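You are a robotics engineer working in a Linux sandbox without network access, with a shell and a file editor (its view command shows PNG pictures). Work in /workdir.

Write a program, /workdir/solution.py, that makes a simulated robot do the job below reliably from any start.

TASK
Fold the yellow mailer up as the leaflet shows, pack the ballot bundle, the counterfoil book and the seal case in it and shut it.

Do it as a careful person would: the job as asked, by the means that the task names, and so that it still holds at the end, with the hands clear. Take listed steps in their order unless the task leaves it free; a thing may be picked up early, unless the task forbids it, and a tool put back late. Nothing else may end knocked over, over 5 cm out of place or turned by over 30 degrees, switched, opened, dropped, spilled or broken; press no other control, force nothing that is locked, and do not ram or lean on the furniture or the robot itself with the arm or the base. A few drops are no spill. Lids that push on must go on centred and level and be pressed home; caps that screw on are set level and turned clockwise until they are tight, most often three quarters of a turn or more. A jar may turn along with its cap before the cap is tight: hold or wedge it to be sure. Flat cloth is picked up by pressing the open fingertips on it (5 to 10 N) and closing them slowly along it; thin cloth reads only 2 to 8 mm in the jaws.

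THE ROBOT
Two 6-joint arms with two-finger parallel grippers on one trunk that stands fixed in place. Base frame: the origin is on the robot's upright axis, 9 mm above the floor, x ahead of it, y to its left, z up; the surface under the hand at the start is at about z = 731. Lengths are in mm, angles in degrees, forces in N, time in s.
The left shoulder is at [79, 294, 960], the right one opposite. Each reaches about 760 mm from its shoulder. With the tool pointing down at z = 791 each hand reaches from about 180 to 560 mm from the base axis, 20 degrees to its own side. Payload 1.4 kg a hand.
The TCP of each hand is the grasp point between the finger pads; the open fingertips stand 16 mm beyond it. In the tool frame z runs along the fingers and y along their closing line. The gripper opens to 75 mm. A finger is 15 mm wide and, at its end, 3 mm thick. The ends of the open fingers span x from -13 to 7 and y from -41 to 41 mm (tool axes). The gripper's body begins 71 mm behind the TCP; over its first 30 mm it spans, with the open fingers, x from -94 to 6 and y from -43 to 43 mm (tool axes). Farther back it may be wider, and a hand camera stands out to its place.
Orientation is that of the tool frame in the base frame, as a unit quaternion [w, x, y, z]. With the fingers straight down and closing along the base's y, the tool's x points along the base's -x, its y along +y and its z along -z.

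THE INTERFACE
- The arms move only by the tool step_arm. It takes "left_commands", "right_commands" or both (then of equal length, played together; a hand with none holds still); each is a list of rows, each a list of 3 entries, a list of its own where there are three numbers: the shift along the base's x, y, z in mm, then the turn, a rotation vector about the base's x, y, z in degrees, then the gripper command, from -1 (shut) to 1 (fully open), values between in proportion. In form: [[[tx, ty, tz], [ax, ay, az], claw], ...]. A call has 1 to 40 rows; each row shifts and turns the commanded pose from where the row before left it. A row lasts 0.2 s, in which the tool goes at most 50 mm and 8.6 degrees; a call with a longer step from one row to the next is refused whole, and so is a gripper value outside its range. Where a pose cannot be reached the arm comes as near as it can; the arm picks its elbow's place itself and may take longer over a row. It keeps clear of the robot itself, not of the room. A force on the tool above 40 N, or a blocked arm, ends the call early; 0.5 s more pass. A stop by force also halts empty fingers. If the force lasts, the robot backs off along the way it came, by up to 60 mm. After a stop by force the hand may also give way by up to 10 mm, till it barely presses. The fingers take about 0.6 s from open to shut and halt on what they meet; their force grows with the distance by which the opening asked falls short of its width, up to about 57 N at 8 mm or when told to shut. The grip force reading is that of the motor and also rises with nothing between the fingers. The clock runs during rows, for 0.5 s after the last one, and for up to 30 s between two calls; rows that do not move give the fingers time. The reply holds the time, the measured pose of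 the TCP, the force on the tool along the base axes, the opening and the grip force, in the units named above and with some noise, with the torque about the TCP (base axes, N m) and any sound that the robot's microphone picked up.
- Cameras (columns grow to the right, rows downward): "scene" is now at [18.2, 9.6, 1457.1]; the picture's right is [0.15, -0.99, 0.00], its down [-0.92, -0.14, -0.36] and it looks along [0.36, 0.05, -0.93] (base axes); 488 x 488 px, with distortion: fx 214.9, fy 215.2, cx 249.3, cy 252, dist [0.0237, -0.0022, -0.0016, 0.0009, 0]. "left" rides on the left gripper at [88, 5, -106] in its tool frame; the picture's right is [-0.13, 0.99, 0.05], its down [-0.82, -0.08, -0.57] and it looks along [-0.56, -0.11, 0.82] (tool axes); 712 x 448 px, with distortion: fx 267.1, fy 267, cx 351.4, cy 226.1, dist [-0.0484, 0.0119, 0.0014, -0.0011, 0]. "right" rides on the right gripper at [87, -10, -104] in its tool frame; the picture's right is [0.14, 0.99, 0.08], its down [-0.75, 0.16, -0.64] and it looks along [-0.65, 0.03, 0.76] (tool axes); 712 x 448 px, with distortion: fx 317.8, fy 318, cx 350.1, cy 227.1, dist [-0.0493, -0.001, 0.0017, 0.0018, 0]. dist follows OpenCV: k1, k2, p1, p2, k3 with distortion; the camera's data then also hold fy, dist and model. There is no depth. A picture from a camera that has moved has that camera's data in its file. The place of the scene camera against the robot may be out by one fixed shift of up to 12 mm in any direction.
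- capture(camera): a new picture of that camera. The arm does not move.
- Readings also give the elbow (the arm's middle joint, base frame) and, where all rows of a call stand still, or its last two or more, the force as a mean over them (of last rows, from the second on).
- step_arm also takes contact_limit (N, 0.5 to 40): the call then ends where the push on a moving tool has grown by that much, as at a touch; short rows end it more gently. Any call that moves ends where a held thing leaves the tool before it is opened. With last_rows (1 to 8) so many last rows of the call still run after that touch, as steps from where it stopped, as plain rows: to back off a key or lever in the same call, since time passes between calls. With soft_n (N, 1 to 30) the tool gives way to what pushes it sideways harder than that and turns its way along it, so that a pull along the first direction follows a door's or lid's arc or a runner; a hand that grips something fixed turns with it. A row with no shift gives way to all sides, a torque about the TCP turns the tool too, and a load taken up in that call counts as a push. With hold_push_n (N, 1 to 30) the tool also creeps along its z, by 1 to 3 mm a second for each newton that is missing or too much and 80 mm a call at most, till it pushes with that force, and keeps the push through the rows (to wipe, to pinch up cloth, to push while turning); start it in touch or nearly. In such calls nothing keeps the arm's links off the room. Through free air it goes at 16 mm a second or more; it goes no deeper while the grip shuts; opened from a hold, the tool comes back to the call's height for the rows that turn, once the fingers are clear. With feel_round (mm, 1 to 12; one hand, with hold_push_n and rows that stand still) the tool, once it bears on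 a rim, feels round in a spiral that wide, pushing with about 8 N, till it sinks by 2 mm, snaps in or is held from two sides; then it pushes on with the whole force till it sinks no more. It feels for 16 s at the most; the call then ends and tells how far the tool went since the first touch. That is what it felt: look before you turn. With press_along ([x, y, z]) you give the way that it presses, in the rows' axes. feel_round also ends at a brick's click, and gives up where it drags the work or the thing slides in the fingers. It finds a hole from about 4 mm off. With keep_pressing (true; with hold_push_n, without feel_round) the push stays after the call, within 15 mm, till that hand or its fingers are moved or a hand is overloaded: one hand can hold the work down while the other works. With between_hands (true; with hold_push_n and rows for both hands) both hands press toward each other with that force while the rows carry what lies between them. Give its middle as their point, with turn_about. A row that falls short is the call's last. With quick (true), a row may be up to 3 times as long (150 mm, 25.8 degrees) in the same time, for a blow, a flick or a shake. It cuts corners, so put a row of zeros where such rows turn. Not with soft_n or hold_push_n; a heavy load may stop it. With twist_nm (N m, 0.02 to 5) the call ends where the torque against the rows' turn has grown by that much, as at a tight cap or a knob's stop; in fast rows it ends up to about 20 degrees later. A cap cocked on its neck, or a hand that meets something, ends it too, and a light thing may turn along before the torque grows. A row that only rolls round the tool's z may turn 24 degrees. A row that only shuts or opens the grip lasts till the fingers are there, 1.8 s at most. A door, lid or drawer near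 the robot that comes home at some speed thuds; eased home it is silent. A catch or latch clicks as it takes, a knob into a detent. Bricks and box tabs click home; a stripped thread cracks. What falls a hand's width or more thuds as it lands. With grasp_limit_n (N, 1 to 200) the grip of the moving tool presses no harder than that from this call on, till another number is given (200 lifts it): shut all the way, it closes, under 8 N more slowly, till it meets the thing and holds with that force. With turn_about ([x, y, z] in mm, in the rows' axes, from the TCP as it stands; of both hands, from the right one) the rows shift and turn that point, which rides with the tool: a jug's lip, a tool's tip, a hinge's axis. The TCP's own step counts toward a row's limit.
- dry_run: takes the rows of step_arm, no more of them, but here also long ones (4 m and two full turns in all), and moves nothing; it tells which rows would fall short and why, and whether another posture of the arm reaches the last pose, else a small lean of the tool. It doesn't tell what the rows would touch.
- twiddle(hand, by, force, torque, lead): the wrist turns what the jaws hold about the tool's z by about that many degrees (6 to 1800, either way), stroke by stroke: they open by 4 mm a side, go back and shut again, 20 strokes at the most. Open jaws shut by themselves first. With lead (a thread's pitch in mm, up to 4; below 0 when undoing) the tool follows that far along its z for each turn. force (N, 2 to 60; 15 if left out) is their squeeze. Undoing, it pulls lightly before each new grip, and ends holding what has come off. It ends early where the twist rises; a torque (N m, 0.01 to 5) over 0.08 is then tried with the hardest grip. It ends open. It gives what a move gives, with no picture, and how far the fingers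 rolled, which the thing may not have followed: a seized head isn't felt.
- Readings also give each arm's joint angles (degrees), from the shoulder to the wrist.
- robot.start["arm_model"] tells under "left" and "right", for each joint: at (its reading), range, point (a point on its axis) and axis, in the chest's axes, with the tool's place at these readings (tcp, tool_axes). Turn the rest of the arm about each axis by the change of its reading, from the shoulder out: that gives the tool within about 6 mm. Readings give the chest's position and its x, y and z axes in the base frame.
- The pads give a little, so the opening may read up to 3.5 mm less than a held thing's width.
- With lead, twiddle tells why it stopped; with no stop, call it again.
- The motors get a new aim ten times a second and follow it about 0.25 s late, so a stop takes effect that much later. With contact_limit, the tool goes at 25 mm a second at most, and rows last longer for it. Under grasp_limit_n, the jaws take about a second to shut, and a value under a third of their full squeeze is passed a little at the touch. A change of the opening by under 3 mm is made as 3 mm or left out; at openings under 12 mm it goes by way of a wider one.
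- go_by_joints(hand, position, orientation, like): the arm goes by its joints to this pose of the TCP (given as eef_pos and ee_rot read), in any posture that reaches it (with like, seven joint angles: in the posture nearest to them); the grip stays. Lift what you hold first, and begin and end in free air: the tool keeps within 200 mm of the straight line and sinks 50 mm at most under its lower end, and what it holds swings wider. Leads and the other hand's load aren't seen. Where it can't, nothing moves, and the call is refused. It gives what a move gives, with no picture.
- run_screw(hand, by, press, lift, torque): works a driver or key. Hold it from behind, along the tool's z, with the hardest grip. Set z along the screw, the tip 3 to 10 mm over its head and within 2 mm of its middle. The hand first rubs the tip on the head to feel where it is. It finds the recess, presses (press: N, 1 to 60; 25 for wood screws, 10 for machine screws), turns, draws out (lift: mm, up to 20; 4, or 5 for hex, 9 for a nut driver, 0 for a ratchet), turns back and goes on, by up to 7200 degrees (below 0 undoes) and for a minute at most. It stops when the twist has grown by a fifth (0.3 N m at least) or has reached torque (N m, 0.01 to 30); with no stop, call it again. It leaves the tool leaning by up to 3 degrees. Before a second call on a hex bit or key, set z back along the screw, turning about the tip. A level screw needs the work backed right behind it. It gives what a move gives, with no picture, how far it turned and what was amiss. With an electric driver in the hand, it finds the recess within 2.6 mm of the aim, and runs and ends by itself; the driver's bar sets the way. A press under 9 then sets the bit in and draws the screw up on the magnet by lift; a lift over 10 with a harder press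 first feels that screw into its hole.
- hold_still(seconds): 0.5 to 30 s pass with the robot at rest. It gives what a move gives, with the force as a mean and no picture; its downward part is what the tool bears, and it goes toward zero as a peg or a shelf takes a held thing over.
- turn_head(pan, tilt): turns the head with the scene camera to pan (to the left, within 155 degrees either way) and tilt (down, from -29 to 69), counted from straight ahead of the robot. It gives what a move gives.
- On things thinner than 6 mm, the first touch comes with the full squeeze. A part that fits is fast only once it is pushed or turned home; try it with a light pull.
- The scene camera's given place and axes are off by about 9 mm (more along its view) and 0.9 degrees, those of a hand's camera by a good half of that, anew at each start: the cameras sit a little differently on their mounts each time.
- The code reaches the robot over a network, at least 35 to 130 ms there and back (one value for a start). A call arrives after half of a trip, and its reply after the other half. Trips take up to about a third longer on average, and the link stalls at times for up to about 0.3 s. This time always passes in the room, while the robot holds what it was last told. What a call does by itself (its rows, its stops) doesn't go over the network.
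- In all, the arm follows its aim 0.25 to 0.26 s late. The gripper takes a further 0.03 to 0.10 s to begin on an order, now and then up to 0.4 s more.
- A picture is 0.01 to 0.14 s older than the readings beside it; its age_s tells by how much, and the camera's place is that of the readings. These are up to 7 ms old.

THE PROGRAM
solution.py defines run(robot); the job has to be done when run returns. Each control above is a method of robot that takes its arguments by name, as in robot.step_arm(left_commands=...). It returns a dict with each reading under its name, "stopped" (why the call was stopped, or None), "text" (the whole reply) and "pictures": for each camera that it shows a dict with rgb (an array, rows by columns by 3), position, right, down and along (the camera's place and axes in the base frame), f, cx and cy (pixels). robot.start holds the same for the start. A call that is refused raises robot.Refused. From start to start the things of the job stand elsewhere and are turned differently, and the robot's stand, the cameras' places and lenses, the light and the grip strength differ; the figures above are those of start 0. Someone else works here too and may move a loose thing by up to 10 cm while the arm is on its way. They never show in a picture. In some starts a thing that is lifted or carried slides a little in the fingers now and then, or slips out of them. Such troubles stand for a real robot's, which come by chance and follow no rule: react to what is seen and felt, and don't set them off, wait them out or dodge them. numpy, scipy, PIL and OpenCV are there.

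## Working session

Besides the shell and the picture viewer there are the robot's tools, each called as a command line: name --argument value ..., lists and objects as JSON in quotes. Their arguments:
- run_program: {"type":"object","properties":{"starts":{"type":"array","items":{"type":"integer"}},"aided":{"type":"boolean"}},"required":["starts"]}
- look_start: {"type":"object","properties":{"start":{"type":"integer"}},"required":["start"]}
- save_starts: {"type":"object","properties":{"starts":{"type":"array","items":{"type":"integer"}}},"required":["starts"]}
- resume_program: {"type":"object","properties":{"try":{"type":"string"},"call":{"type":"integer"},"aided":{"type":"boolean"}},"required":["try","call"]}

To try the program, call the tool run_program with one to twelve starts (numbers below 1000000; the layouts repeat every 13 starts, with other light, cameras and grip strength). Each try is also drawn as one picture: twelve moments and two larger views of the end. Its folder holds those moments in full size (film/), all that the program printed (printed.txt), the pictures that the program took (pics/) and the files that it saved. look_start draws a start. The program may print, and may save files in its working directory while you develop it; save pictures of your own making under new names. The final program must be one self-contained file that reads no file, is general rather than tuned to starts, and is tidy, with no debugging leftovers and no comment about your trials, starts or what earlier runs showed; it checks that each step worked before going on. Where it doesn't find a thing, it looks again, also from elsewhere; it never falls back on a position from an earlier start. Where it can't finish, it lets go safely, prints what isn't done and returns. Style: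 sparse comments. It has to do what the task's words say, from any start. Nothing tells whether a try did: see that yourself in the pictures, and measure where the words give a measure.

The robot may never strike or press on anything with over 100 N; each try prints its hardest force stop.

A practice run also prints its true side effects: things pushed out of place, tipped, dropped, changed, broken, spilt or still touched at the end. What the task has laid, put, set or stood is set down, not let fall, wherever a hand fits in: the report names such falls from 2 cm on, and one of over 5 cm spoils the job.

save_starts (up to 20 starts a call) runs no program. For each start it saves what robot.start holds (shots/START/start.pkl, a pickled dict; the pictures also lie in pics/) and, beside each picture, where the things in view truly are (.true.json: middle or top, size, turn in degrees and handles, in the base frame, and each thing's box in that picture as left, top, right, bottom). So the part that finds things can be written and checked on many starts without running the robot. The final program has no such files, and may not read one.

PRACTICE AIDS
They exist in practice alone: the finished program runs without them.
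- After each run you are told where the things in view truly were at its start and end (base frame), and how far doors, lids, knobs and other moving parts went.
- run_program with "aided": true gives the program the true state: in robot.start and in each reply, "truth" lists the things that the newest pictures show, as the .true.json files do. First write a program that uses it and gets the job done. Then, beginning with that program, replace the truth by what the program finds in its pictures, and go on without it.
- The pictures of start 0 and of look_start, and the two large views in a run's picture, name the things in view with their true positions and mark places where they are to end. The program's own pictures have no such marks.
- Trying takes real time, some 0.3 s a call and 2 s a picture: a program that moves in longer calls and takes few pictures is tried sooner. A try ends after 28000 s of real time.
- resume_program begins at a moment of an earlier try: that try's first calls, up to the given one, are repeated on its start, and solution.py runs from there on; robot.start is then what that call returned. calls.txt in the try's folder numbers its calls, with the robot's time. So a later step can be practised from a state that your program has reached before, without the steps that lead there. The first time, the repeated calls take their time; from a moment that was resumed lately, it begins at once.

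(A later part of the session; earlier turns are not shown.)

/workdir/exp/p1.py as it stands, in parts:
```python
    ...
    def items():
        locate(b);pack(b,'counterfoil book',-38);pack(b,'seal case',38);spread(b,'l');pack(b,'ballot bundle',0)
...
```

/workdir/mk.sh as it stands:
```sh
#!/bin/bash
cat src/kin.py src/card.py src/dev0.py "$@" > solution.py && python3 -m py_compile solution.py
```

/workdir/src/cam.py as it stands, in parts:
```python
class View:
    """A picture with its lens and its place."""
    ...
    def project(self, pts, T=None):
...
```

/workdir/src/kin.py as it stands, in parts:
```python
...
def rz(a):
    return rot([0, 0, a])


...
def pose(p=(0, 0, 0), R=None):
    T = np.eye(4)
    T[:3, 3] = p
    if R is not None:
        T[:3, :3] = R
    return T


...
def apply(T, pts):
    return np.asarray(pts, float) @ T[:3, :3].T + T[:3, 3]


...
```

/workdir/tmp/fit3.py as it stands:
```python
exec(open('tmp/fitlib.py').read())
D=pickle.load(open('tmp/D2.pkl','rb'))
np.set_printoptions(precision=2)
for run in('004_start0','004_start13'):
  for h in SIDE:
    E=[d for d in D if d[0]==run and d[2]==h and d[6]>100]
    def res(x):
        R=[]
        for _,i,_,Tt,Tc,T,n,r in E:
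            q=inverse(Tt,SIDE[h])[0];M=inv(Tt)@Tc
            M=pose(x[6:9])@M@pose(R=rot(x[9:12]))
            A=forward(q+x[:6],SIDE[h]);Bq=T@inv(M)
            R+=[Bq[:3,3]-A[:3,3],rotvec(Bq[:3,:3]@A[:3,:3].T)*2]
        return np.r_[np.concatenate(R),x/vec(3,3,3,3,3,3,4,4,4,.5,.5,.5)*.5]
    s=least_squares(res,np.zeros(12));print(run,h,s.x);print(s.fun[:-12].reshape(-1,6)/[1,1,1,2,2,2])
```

View /workdir/tmp/a.png

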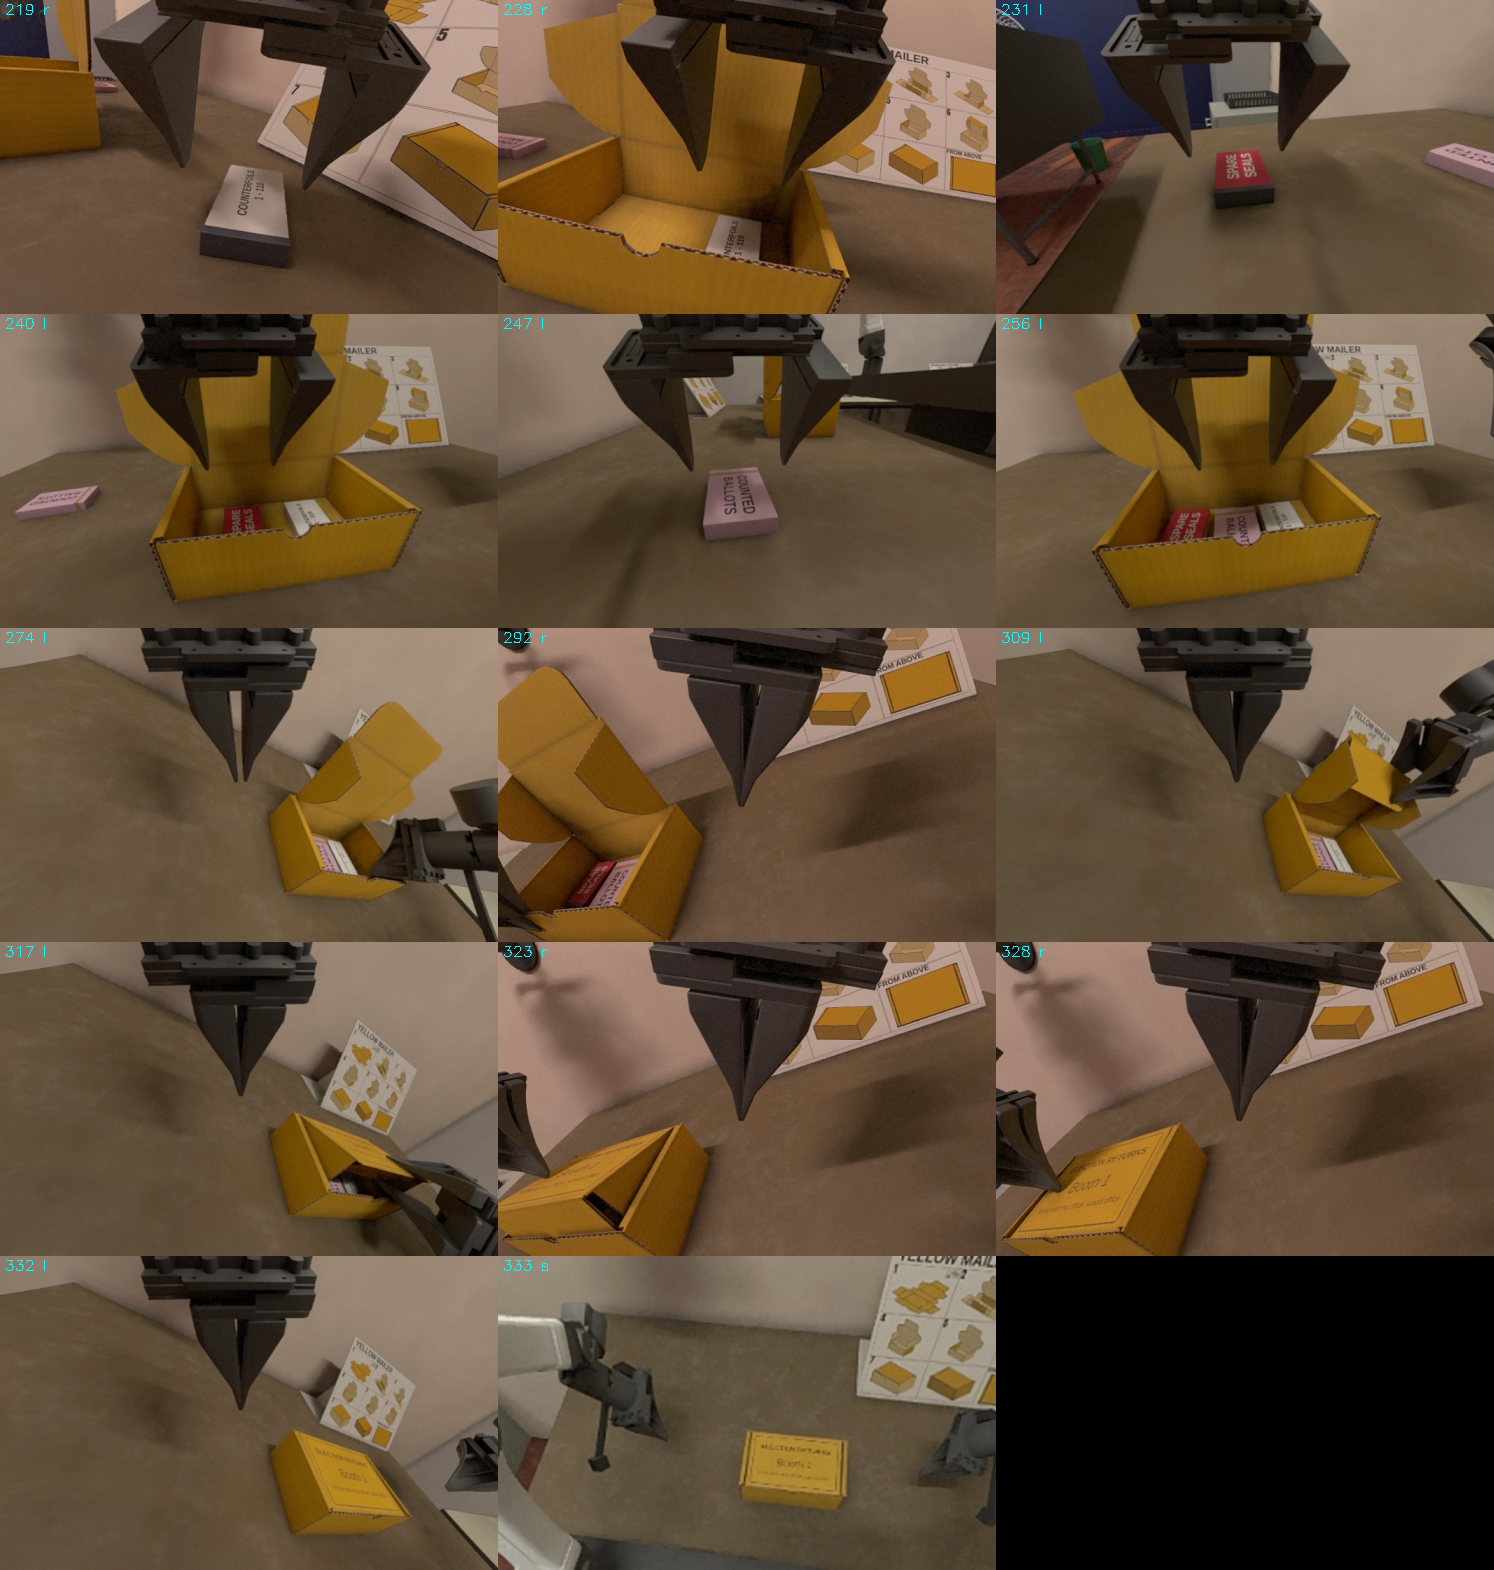

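```bash
cd /workdir && mkdir -p old && cp src/* old/ && cp fake.py mk.sh old/ && python3 - <<'E'
import pickle,json,glob
import numpy as np
S=pickle.load(open('shots/0/start.pkl','rb'))
print(S.keys());print({k:(v if k!='rgb' else v.shape) for k,v in S['pictures']['left'].items()})
L=pickle.load(open('runs/068_start0/log.pkl','rb'))
print(L[274]['reply'].keys(),L[274]['reply']['text'][:600]);print(L[273]['reply']['text'])
for n in range(13):
    T={}
    for f in glob.glob(f'shots/{n}/pics/*.true.json')+glob.glob(f'shots/{n+13}/pics/*.true.json'):
        T.update({t['name']:t for t in json.load(open(f))['things']})
    S=pickle.load(open(f'shots/{n}/start.pkl','rb'))
    print(n,[(k,t.get('centre'),t.get('size'),t.get('yaw')) for k,t in T.items() if not k.startswith(('yellow','ballot','counterf','seal'))],S['left_eef_pos'],S['right_eef_pos'],S['head pan, tilt'])
E
```

```text
dict_keys(['stopped', 'text', 't', 'left_eef_pos', 'left_ee_rot', 'left_ft_force', 'left_ft_torque', 'left_opening', 'left_finger_force', 'left_joint angles', 'left_elbow', 'right_eef_pos', 'right_ee_rot', 'right_ft_force', 'right_ft_torque', 'right_opening', 'right_finger_force', 'right_joint angles', 'right_elbow', 'chest position', 'chest axes', 'head pan, tilt', 'pictures', 'arm_model'])
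{'position': array([ 248.7,  210.6, 1049.8]), 'right': array([ 0.1282,  0.9902, -0.0561]), 'down': array([ 0.8181, -0.0737,  0.5704]), 'along': array([ 0.5607, -0.119 , -0.8194]), 'f': 267.1, 'cx': 351.4, 'cy': 226.1, 'fy': 267.0, 'dist': array([-0.0484,  0.0119,  0.0014, -0.0011,  0.    ]), 'model': 'radial', 'age_s': 0.117, 'rgb': (448, 712, 3)}
dict_keys(['stopped', 'text', 'taken', 'truth', 'pictures']) taken
t: 564.6
left_eef_pos: [374.8, 253.6, 881.3]
left_ee_rot: [0.129, -0.031, 0.954, -0.268]
left_ft_force: [2.6, 0.4, 0.1]
left_ft_torque: [0.0, 0.04, 0.01]
left_opening: 0.0
left_finger_force: 0.0
left_joint angles: [-7.8, 12.3, 0.0, 119.2, 35.3, 57.7, -0.3]
left_elbow: [135.8, 309.9, 1218.1]
right_eef_pos: [374.4, -105.2, 779.5]
right_ee_rot: [0.265, -0.022, 0.964, 0.013]
right_ft_force: [-0.8, -0.5, 8.8]
right_ft_torque: [-0.03, 0.13, -0.02]
right_opening: 8.9
right_finger_force: 36.6
right_joint angles: [35.5, 24.2, 0.0, 128.4, 0.4, 105.4, 29.1]
right_elbow: [165.1, -226.0, 1200.9]
left joints allow a turn about the tool's z of: [120.0, -120.0]
chest position: [-0.1, 0.0, 960.0]
chest axes: [[1.0, 0.0, 0.0001], [0.0, 1.0, 0.0], [-0.0001, 0.0, 1.0]]
head pan, tilt: [8.5, 68.8]
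0 [] [336.0, 204.5, 943.6] [358.3, -475.9, 943.1] [8.5, 68.8]
1 [] [360.6, 472.9, 942.0] [348.5, -184.0, 943.0] [-16.4, 60.9]
2 [] [336.7, 332.5, 982.7] [272.6, 4.3, 954.5] [16.2, 51.7]
3 [] [297.2, 153.3, 996.5] [299.1, -146.1, 987.3] [-6.5, 61.2]
4 [] [341.0, 201.0, 947.1] [326.7, -70.9, 947.9] [3.5, 65.1]
5 [] [320.9, 88.4, 960.6] [348.7, -185.2, 959.9] [-16.9, 63.2]
6 [] [314.3, 115.5, 961.5] [320.6, -230.1, 961.4] [-6.2, 65.0]
7 [] [244.2, 305.8, 994.5] [270.5, -14.0, 953.8] [13.0, 61.5]
8 [] [283.7, 175.3, 998.0] [316.5, -101.7, 969.6] [1.9, 58.9]
9 [] [283.9, 179.3, 1015.1] [359.6, -159.9, 952.8] [5.7, 59.9]
10 [] [279.7, 571.0, 953.6] [270.9, -41.6, 953.2] [0.2, 57.6]
11 [] [281.0, 274.0, 947.7] [271.7, -0.4, 950.1] [3.4, 60.8]
12 [] [231.7, 501.1, 960.0] [269.2, -44.7, 961.8] [0.5, 53.4]
```

```bash
cd /workdir && python3 tmp/fit3.py; cat runs/055_start0/out.txt | cut -c1-200 | tail -22; tail -30 runs/060_start0/solution.py | cut -c1-260; cat runs/060_start0/out.txt | cut -c1-200
```

```text
004_start0 left [ 0.36  0.46  0.19 -0.75  1.59  0.92  9.14  2.31 -8.85 -0.27  0.34  0.1 ]
[[ 0.29  0.23  0.61  0.05 -0.32  0.06]
 [ 0.52 -1.38  0.27 -0.02 -0.54 -0.06]
 [ 1.48 -0.   -1.12  0.02 -0.18  0.31]
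 [ 0.7   0.03 -0.82  0.14 -0.12  0.24]
 [-0.83 -1.55  0.28  0.29  0.14 -0.2 ]
 [-0.47  0.29  0.35  0.28  0.23  0.16]
 [-0.44 -1.84  0.85 -0.05 -0.42 -0.21]
 [ 0.24 -0.52  1.15  0.13 -0.11  0.2 ]
 [-0.08  1.12 -0.66  0.32  0.13 -0.03]
 [ 0.08  0.89 -0.46  0.33  0.13 -0.09]
 [-0.13  1.18 -0.55  0.33  0.1  -0.05]]
004_start0 right [-0.33  1.52 -1.83  1.78  1.67  1.71 -2.88  4.59  2.77  0.09  0.01 -0.1 ]
[[ 0.82  0.09  0.18 -0.06 -0.23 -0.03]
 [ 1.92  0.68  0.64 -0.27 -0.41  0.13]
 [ 1.84 -2.29 -1.34 -0.27 -0.32 -0.23]
 [ 1.94 -0.3  -0.29 -0.18 -0.21 -0.24]
 [-1.35  1.32  0.03 -0.2   0.31  0.23]
 [-1.25  0.5   0.29 -0.14  0.32 -0.05]
 [ 0.22  2.54  0.72  0.01 -0.22  0.33]
 [ 0.83  1.28  1.31 -0.07  0.07 -0.  ]
 [-1.51 -2.89 -1.69 -0.18  0.38  0.17]]
004_start13 left [ 0.32  0.5   0.08 -0.67  1.56  0.68  0.26 -2.78 -3.52  0.2   0.04  0.09]
[[ 0.28  0.17  0.57  0.02 -0.29  0.08]
 [ 0.64 -1.34  0.24 -0.05 -0.47 -0.06]
 [ 1.12 -0.13 -1.21  0.07 -0.2   0.32]
 [ 1.11  0.23 -0.8   0.14 -0.07  0.31]
 [-0.83 -1.35  0.51  0.32  0.11 -0.17]
 [-0.67  0.1   0.25  0.26  0.24  0.15]
 [-0.47 -1.81  0.73 -0.02 -0.43 -0.19]
 [ 0.16 -0.69  1.12  0.1  -0.16  0.16]
 [-0.13  1.   -0.56  0.34  0.16 -0.06]
 [ 0.21  1.23 -0.35  0.34  0.14 -0.08]
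 [-0.06  0.92 -0.55  0.41  0.09 -0.08]]
004_start13 right [-0.33  1.3  -1.63  1.81  1.81  1.88  2.46 -0.69 -2.93  0.04 -0.29 -0.17]
[[ 0.34  0.99  0.51 -0.02 -0.22  0.03]
 [ 1.62  1.36  0.81 -0.25 -0.42  0.19]
 [ 1.82 -2.02 -1.04 -0.22 -0.33 -0.21]
 [ 1.63 -0.28 -0.22 -0.12 -0.23 -0.17]
 [-0.99  0.79  0.1  -0.12  0.26  0.24]
 [-0.46  0.57  0.2  -0.08  0.27 -0.  ]
 [ 0.87  1.47  1.31  0.03  0.1   0.05]
 [-2.01 -2.32 -1.92 -0.09  0.4   0.21]]
-- 11
155  l[ 21.3 105.4  42.4] e[-3.7  0.9 -2.6] F[-1  0  0] box[1 1 0] y-1 t0 bw=91 fw=88 lbe=90 lfe=90 liw=106 llw=19 low=90 lwt=73 rlw=1
156  l[ 22.  105.7  16.4] e[-3.   1.2 -2.6] F[ 0 -1  2] box[2 2 0] y-2 t0 bw=91 fw=88 lbe=90 lfe=90 liw=106 llw=19 low=90 lwt=73 rlw=1
157 4 l[ 20.3 104.9  14.7] e[-4.7  0.4 -4.3] F[ 0 -1  4] box[2 2 0] y-2 t0 bw=91 fw=88 lbe=90 lfe=90 liw=100 llw=19 low=90 lwt=79 rlw=1
  >> 158  ['heard: click, click']
159 8 l[ 19.3 104.4  13.5] e[-5.7 -0.1 -5.5] F[ 1  0 11] box[2 2 0] y-2 t0 bw=91 fw=88 lbe=90 lfe=90 liw=99 llw=19 low=90 lwt=80 rlw=1
161 14 l[ 17.6 104.8  12. ] e[-7.4  0.3 -7. ] F[ 2 -1 14] box[2 2 0] y-2 t0 bw=91 fw=88 lbe=90 lfe=90 liw=98 llw=19 low=90 lwt=81 rlw=1
162 20 l[ 17.3 104.6  11.9] e[-7.7  0.1 -7.1] F[ 1  0 14] box[2 2 0] y-2 t0 bw=91 fw=88 lbe=90 lfe=90 liw=98 llw=19 low=90 lwt=81 rlw=1
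165  l[ 26.7 102.7  46.8] e[ 1.7 -1.8  1.8] F[ 1 -1 -1] box[3 2 0] y-2 t0 bw=91 fw=88 lbe=90 lfe=90 liw=98 llw=19 low=90 lwt=81 rlw=1
167 == mark t=343 box[3 2 0] y-2 t0 lfe=90 liw=98 llw=19 low=90 lwt=81 rbe=-10 rfe=-31 rlw=1
wall 14
    S=lambda z,f=0,g=12,t=0:aim([8,104.7,z],t,33,0,g,0,[0,0,-f])
    for t in (5,0): go(b,h,[S(22,0,3,t)],deg=2);b.show(h,(b.last[N+'_opening'],b.last[N+'_finger_force']))
    go(b,h,[S(22,0,15)],rest=2);b.show(h);go(b,h,[S(14,2,15)],mm=5);b.show(h);go(b,h,[S(14,12,15)],mm=5);b.show(h)
    go(b,h,[S(19,0,30),S(45,0,30)],mm=8);go(b,h,[S(110,0,30).but([-40,0,0]),HOME]);b.show()
    b.fold.update({k:90 for k in b.busy});b.busy=()
def main(b):
    def ears():
        locate(b);b.busy=['left outer','left top','left inner','left front ear','left back ear']
        go(b,'l',[clamp(110,40).but([-20,0,0]),clamp(45,40)]);go(b,'l',clamp(),grasp_limit_n=20,rest=3);b.show('l',b.last['left_opening'])
        b.B=pose([410,0,b.B[2,3]]);go(b,'l',clamp(),mm=8,deg=3);go(b,'l',clamp(f=4))
        ear(b,'r',1);ear(b,'r',-1)
    def under():
        R=lambda v,z,tilt,lean,u=-25:aim([u,v,z],tilt,lean)
        go(b,'l',[clamp(f=2,up=4),clamp(f=2,up=8)],mm=6,deg=3);b.show('l')
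        go(b,'r',[R(285,50,57,10),R(280,20,57,10)]);b.cap('right');go(b,'r',[R(235,20,57,10)],mm=8);b.show('r')
        go(b,'l',[clamp(f=2),clamp(f=5)],mm=6,deg=3);b.show('l')
    stages(b,[lambda:0]*12+[ears,under,lambda:roll2(b,'r')])
def main(b):
    def seat():
        h='r';N='right'
        S=lambda z,f=0,g=12,t=0:aim([8,104.7,z],t,33,0,g,0,[0,0,-f])
        st=lambda:b.show(h,(b.last[N+'_opening'],b.last[N+'_finger_force']))
        go(b,h,[S(110,0,30).but([-40,0,0]),S(45,0,30)]);go(b,h,[S(16,0,20)],mm=5);st()
        go(b,h,[S(16,7,20)],mm=5);st()
        go(b,h,[S(16,7,7)],rest=3);st()
        go(b,h,[S(16,12,7)],rest=1);st()
        go(b,h,[S(16,12,20)],rest=3);st()
        go(b,h,[S(19,0,30),S(45,0,30)],mm=8);go(b,h,[S(110,0,30).but([-40,0,0]),HOME]);b.show()
        go(b,'l',[clamp(),clamp(g=40),clamp(110,40).but([-20,0,0]),HOME])
    stages(b,[lambda:0]*15+[seat])
-- 15
208 (21.6, 0.5) r[   3.6 -107.7   12.9] e[-4.4 -3.  -3.1] F[-2 -2  7] box[1 1 0] y0 t0 fw=89 lfe=90 liw=99 llw=19 low=90 lwt=81 rbe=90 rfe=90 riw=109 row=90 rwt=70
209 (21.6, 0.5) r[   1.8 -106.7   11.2] e[-6.2 -2.  -4.8] F[-1 -2 14] box[1 1 0] y0 t0 fw=89 lfe=90 liw=99 llw=19 low=90 lwt=81 rbe=90 rfe=90 riw=109 row=90 rwt=70
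  >> 210  ['heard: click, click']
210 (9.1, 12.2) r[   1.3 -103.7   10. ] e[-6.7  1.  -6. ] F[-2  0 12] box[1 1 0] y0 t0 fw=89 lfe=90 liw=99 llw=19 low=90 lwt=81 rbe=90 rfe=90 riw=100 row=90 rwt=80
212 (9.1, 12.5) r[   0.6 -103.8    9.1] e[-7.4  0.9 -6.9] F[-1  0 16] box[1 1 0] y0 t0 fw=89 lfe=90 liw=99 llw=19 low=90 lwt=81 rbe=90 rfe=90 riw=100 row=90 rwt=80
213 (19.9, 0.0) r[  0.  -99.5   8.2] e[-8.   5.2 -7.8] F[ 0  1 16] box[1 1 0] y0 t0 fw=89 lfe=90 liw=99 llw=19 low=90 lwt=81 rbe=90 rfe=90 riw=93 row=90 rwt=87
215  box[1 1 0] y0 t0 bw=90 fw=89 lfe=90 liw=99 llw=19 low=90 lwt=81 rfe=90 rlw=1 rwt=87
217 == mark t=441 box[1 0 0] y0 t0 lfe=90 liw=99 llw=19 low=90 lwt=81 rbe=90 rfe=90 riw=93 rlw=1 row=90 rwt=87
wall 28
```

```bash
cd /workdir && cat > tmp/col.py <<'E'
exec(open('old/kin.py').read());exec(open('old/cam.py').read());exec(open('old/card.py').read())
import pickle,json,sys,glob
for n in sorted(int(d.split('/')[1]) for d in glob.glob('shots/*')):
    S=pickle.load(open(f'shots/{n}/start.pkl','rb'));v=View(S['pictures']['scene'])
    T={}
    for f in glob.glob(f'shots/{n}/pics/*.true.json'): T.update({t['name']:t for t in json.load(open(f))['things']})
    m=T['yellow mailer'];B=pose(m['centre'],rz(m['yaw']+90))
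    def col(P):
        px=v.project(P).round().astype(int).clip(0,447);return np.median(v.rgb[px[:,1],px[:,0]],0).astype(int)
    g=np.array([(u,w,0) for u in range(-120,120,10) for w in range(0,150,10)])
    ring=np.array([(u,w,0) for u in range(100,330,10) for w in (-230,-200,200,230,260)])
    out=[col(apply(B,g)),col(apply(B,ring))]
    s=[(c[1]-c[2])/(c[1]+c[2]+20) for c in out]
    for k in('ballot bundle','counterfoil book','seal case'):
        t=T.get(k)
        out.append(col(apply(pose(t['centre'],rz(t['yaw'])),[(a,b,8) for a in range(-28,29,4) for b in range(-16,17,4)])) if t else None)
    print(n,v.rgb.shape[0],int(v.f[0]),*out,np.round(s,2))
E
python3 tmp/col.py
```

```text
0 488 214 [139 100  32] [57 47 31] [33 32 28] [158 152 133] [128  51  48] [0.45 0.16]
1 488 201 [139  99  14] [85 52 38] [148 110 108] [154 137 117] [101  25  25] [0.64 0.13]
2 488 187 [107  87  24] [53 42 31] [93 65 70] [120 113 112] [120  45  41] [0.48 0.12]
3 488 227 [142  89  29] [49 33 24] [144  98  81] [152 133 120] [37 32 29] [0.43 0.12]
4 488 207 [156 109  40] [44 36 29] [127  91  95] [127 113  97] [116  42  32] [0.41 0.08]
5 488 252 [127  94  35] [30 27 24] [46 42 38] [17 13 10] [53 38 28] [0.4  0.04]
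6 488 256 [127  93  23] [54 44 36] [100  75  77] [173 159 145] [110  34  23] [0.51 0.08]
7 488 255 [118  94  29] [53 42 35] [82 64 57] [147 148 132] [53 39 35] [0.45 0.07]
8 488 205 [142 102  44] [76 53 42] [108  82  83] [189 177 162] [31 25 21] [0.35 0.1 ]
9 488 245 [137 101  32] [44 43 39] [122  98 101] [32 30 30] [17 16 13] [0.45 0.04]
10 488 237 [98 75 31] [56 45 22] [79 52 42] [147 135 114] [72 42 18] [0.35 0.26]
11 488 253 [158 118  13] [70 46 28] [43 41 37] [128 123 103] [90 47 24] [0.7  0.19]
12 488 226 [108  83  24] [51 36 19] [111 102  90] [122 119  99] [105  37  25] [0.46 0.23]
13 488 220 [139 100  41] [51 41 27] [32 27 26] [125 114 100] [122  37  37] [0.37 0.16]
14 488 215 [138  95  34] [56 44 32] [118  93  93] [150 142 132] [91 38 29] [0.41 0.12]
15 488 243 [147 118  15] [66 41 35] [133 102 104] [158 153 126] [127  66  46] [0.67 0.06]
16 488 214 [163 104  25] [38 31 26] [151 111 104] [147 128 108] [26 21 19] [0.53 0.06]
17 488 219 [122  86  27] [43 34 30] [119  91  86] [105  97  83] [109  36  32] [0.44 0.05]
18 488 227 [158 113  48] [65 38 36] [139  94 101] [156 137 131] [34 27 25] [0.36 0.02]
19 488 230 [116  94  32] [40 37 30] [51 44 43] [139 138 126] [57 31 19] [0.42 0.08]
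20 488 216 [151 116  24] [82 58 23] [92 67 55] [176 160 145] [30 25 20] [0.57 0.35]
21 488 268 [135 106  37] [60 46 23] [100  76  74] [120 112  94] [41 36 28] [0.42 0.26]
22 488 223 [124  99  12] [54 46 32] [164 127 126] [116 107  86] [17 15 12] [0.66 0.14]
23 488 262 [131  86  38] [59 43 28] [118  80  79] [133 115  98] [130  44  29] [0.33 0.16]
24 488 205 [166 113  34] [71 48 39] [107  73  77] [135 112 104] [114  47  42] [0.47 0.08]
25 488 245 [149 100  38] [36 31 28] [126  90  93] [150 137 130] [31 21 16] [0.39 0.04]
26 488 255 [166 120  20] [54 38 16] [119  85  84] [128 118 104] [136  45  47] [0.62 0.3 ]
35 488 219 [143  96  39] [57 47 34] [140 106 100] [137 121 105] [23 18 15] [0.37 0.13]
36 488 223 [74 54 31] [49 36 32] [120  88  89] [123 112 104] [101  41  30] [0.22 0.05]
37 488 239 [128  79  18] [51 29 15] [61 43 37] [96 79 64] [94 31 19] [0.52 0.22]
38 488 200 [132 106  11] [42 39 24] [104  81  78] [96 91 79] [132  69  70] [0.69 0.18]
48 488 212 [178 125  45] [74 66 39] [73 45 32] [179 157 127] [106  54  28] [0.42 0.22]
49 488 243 [116  93  29] [48 41 26] [38 34 27] [140 129 108] [117  42  36] [0.45 0.17]
```

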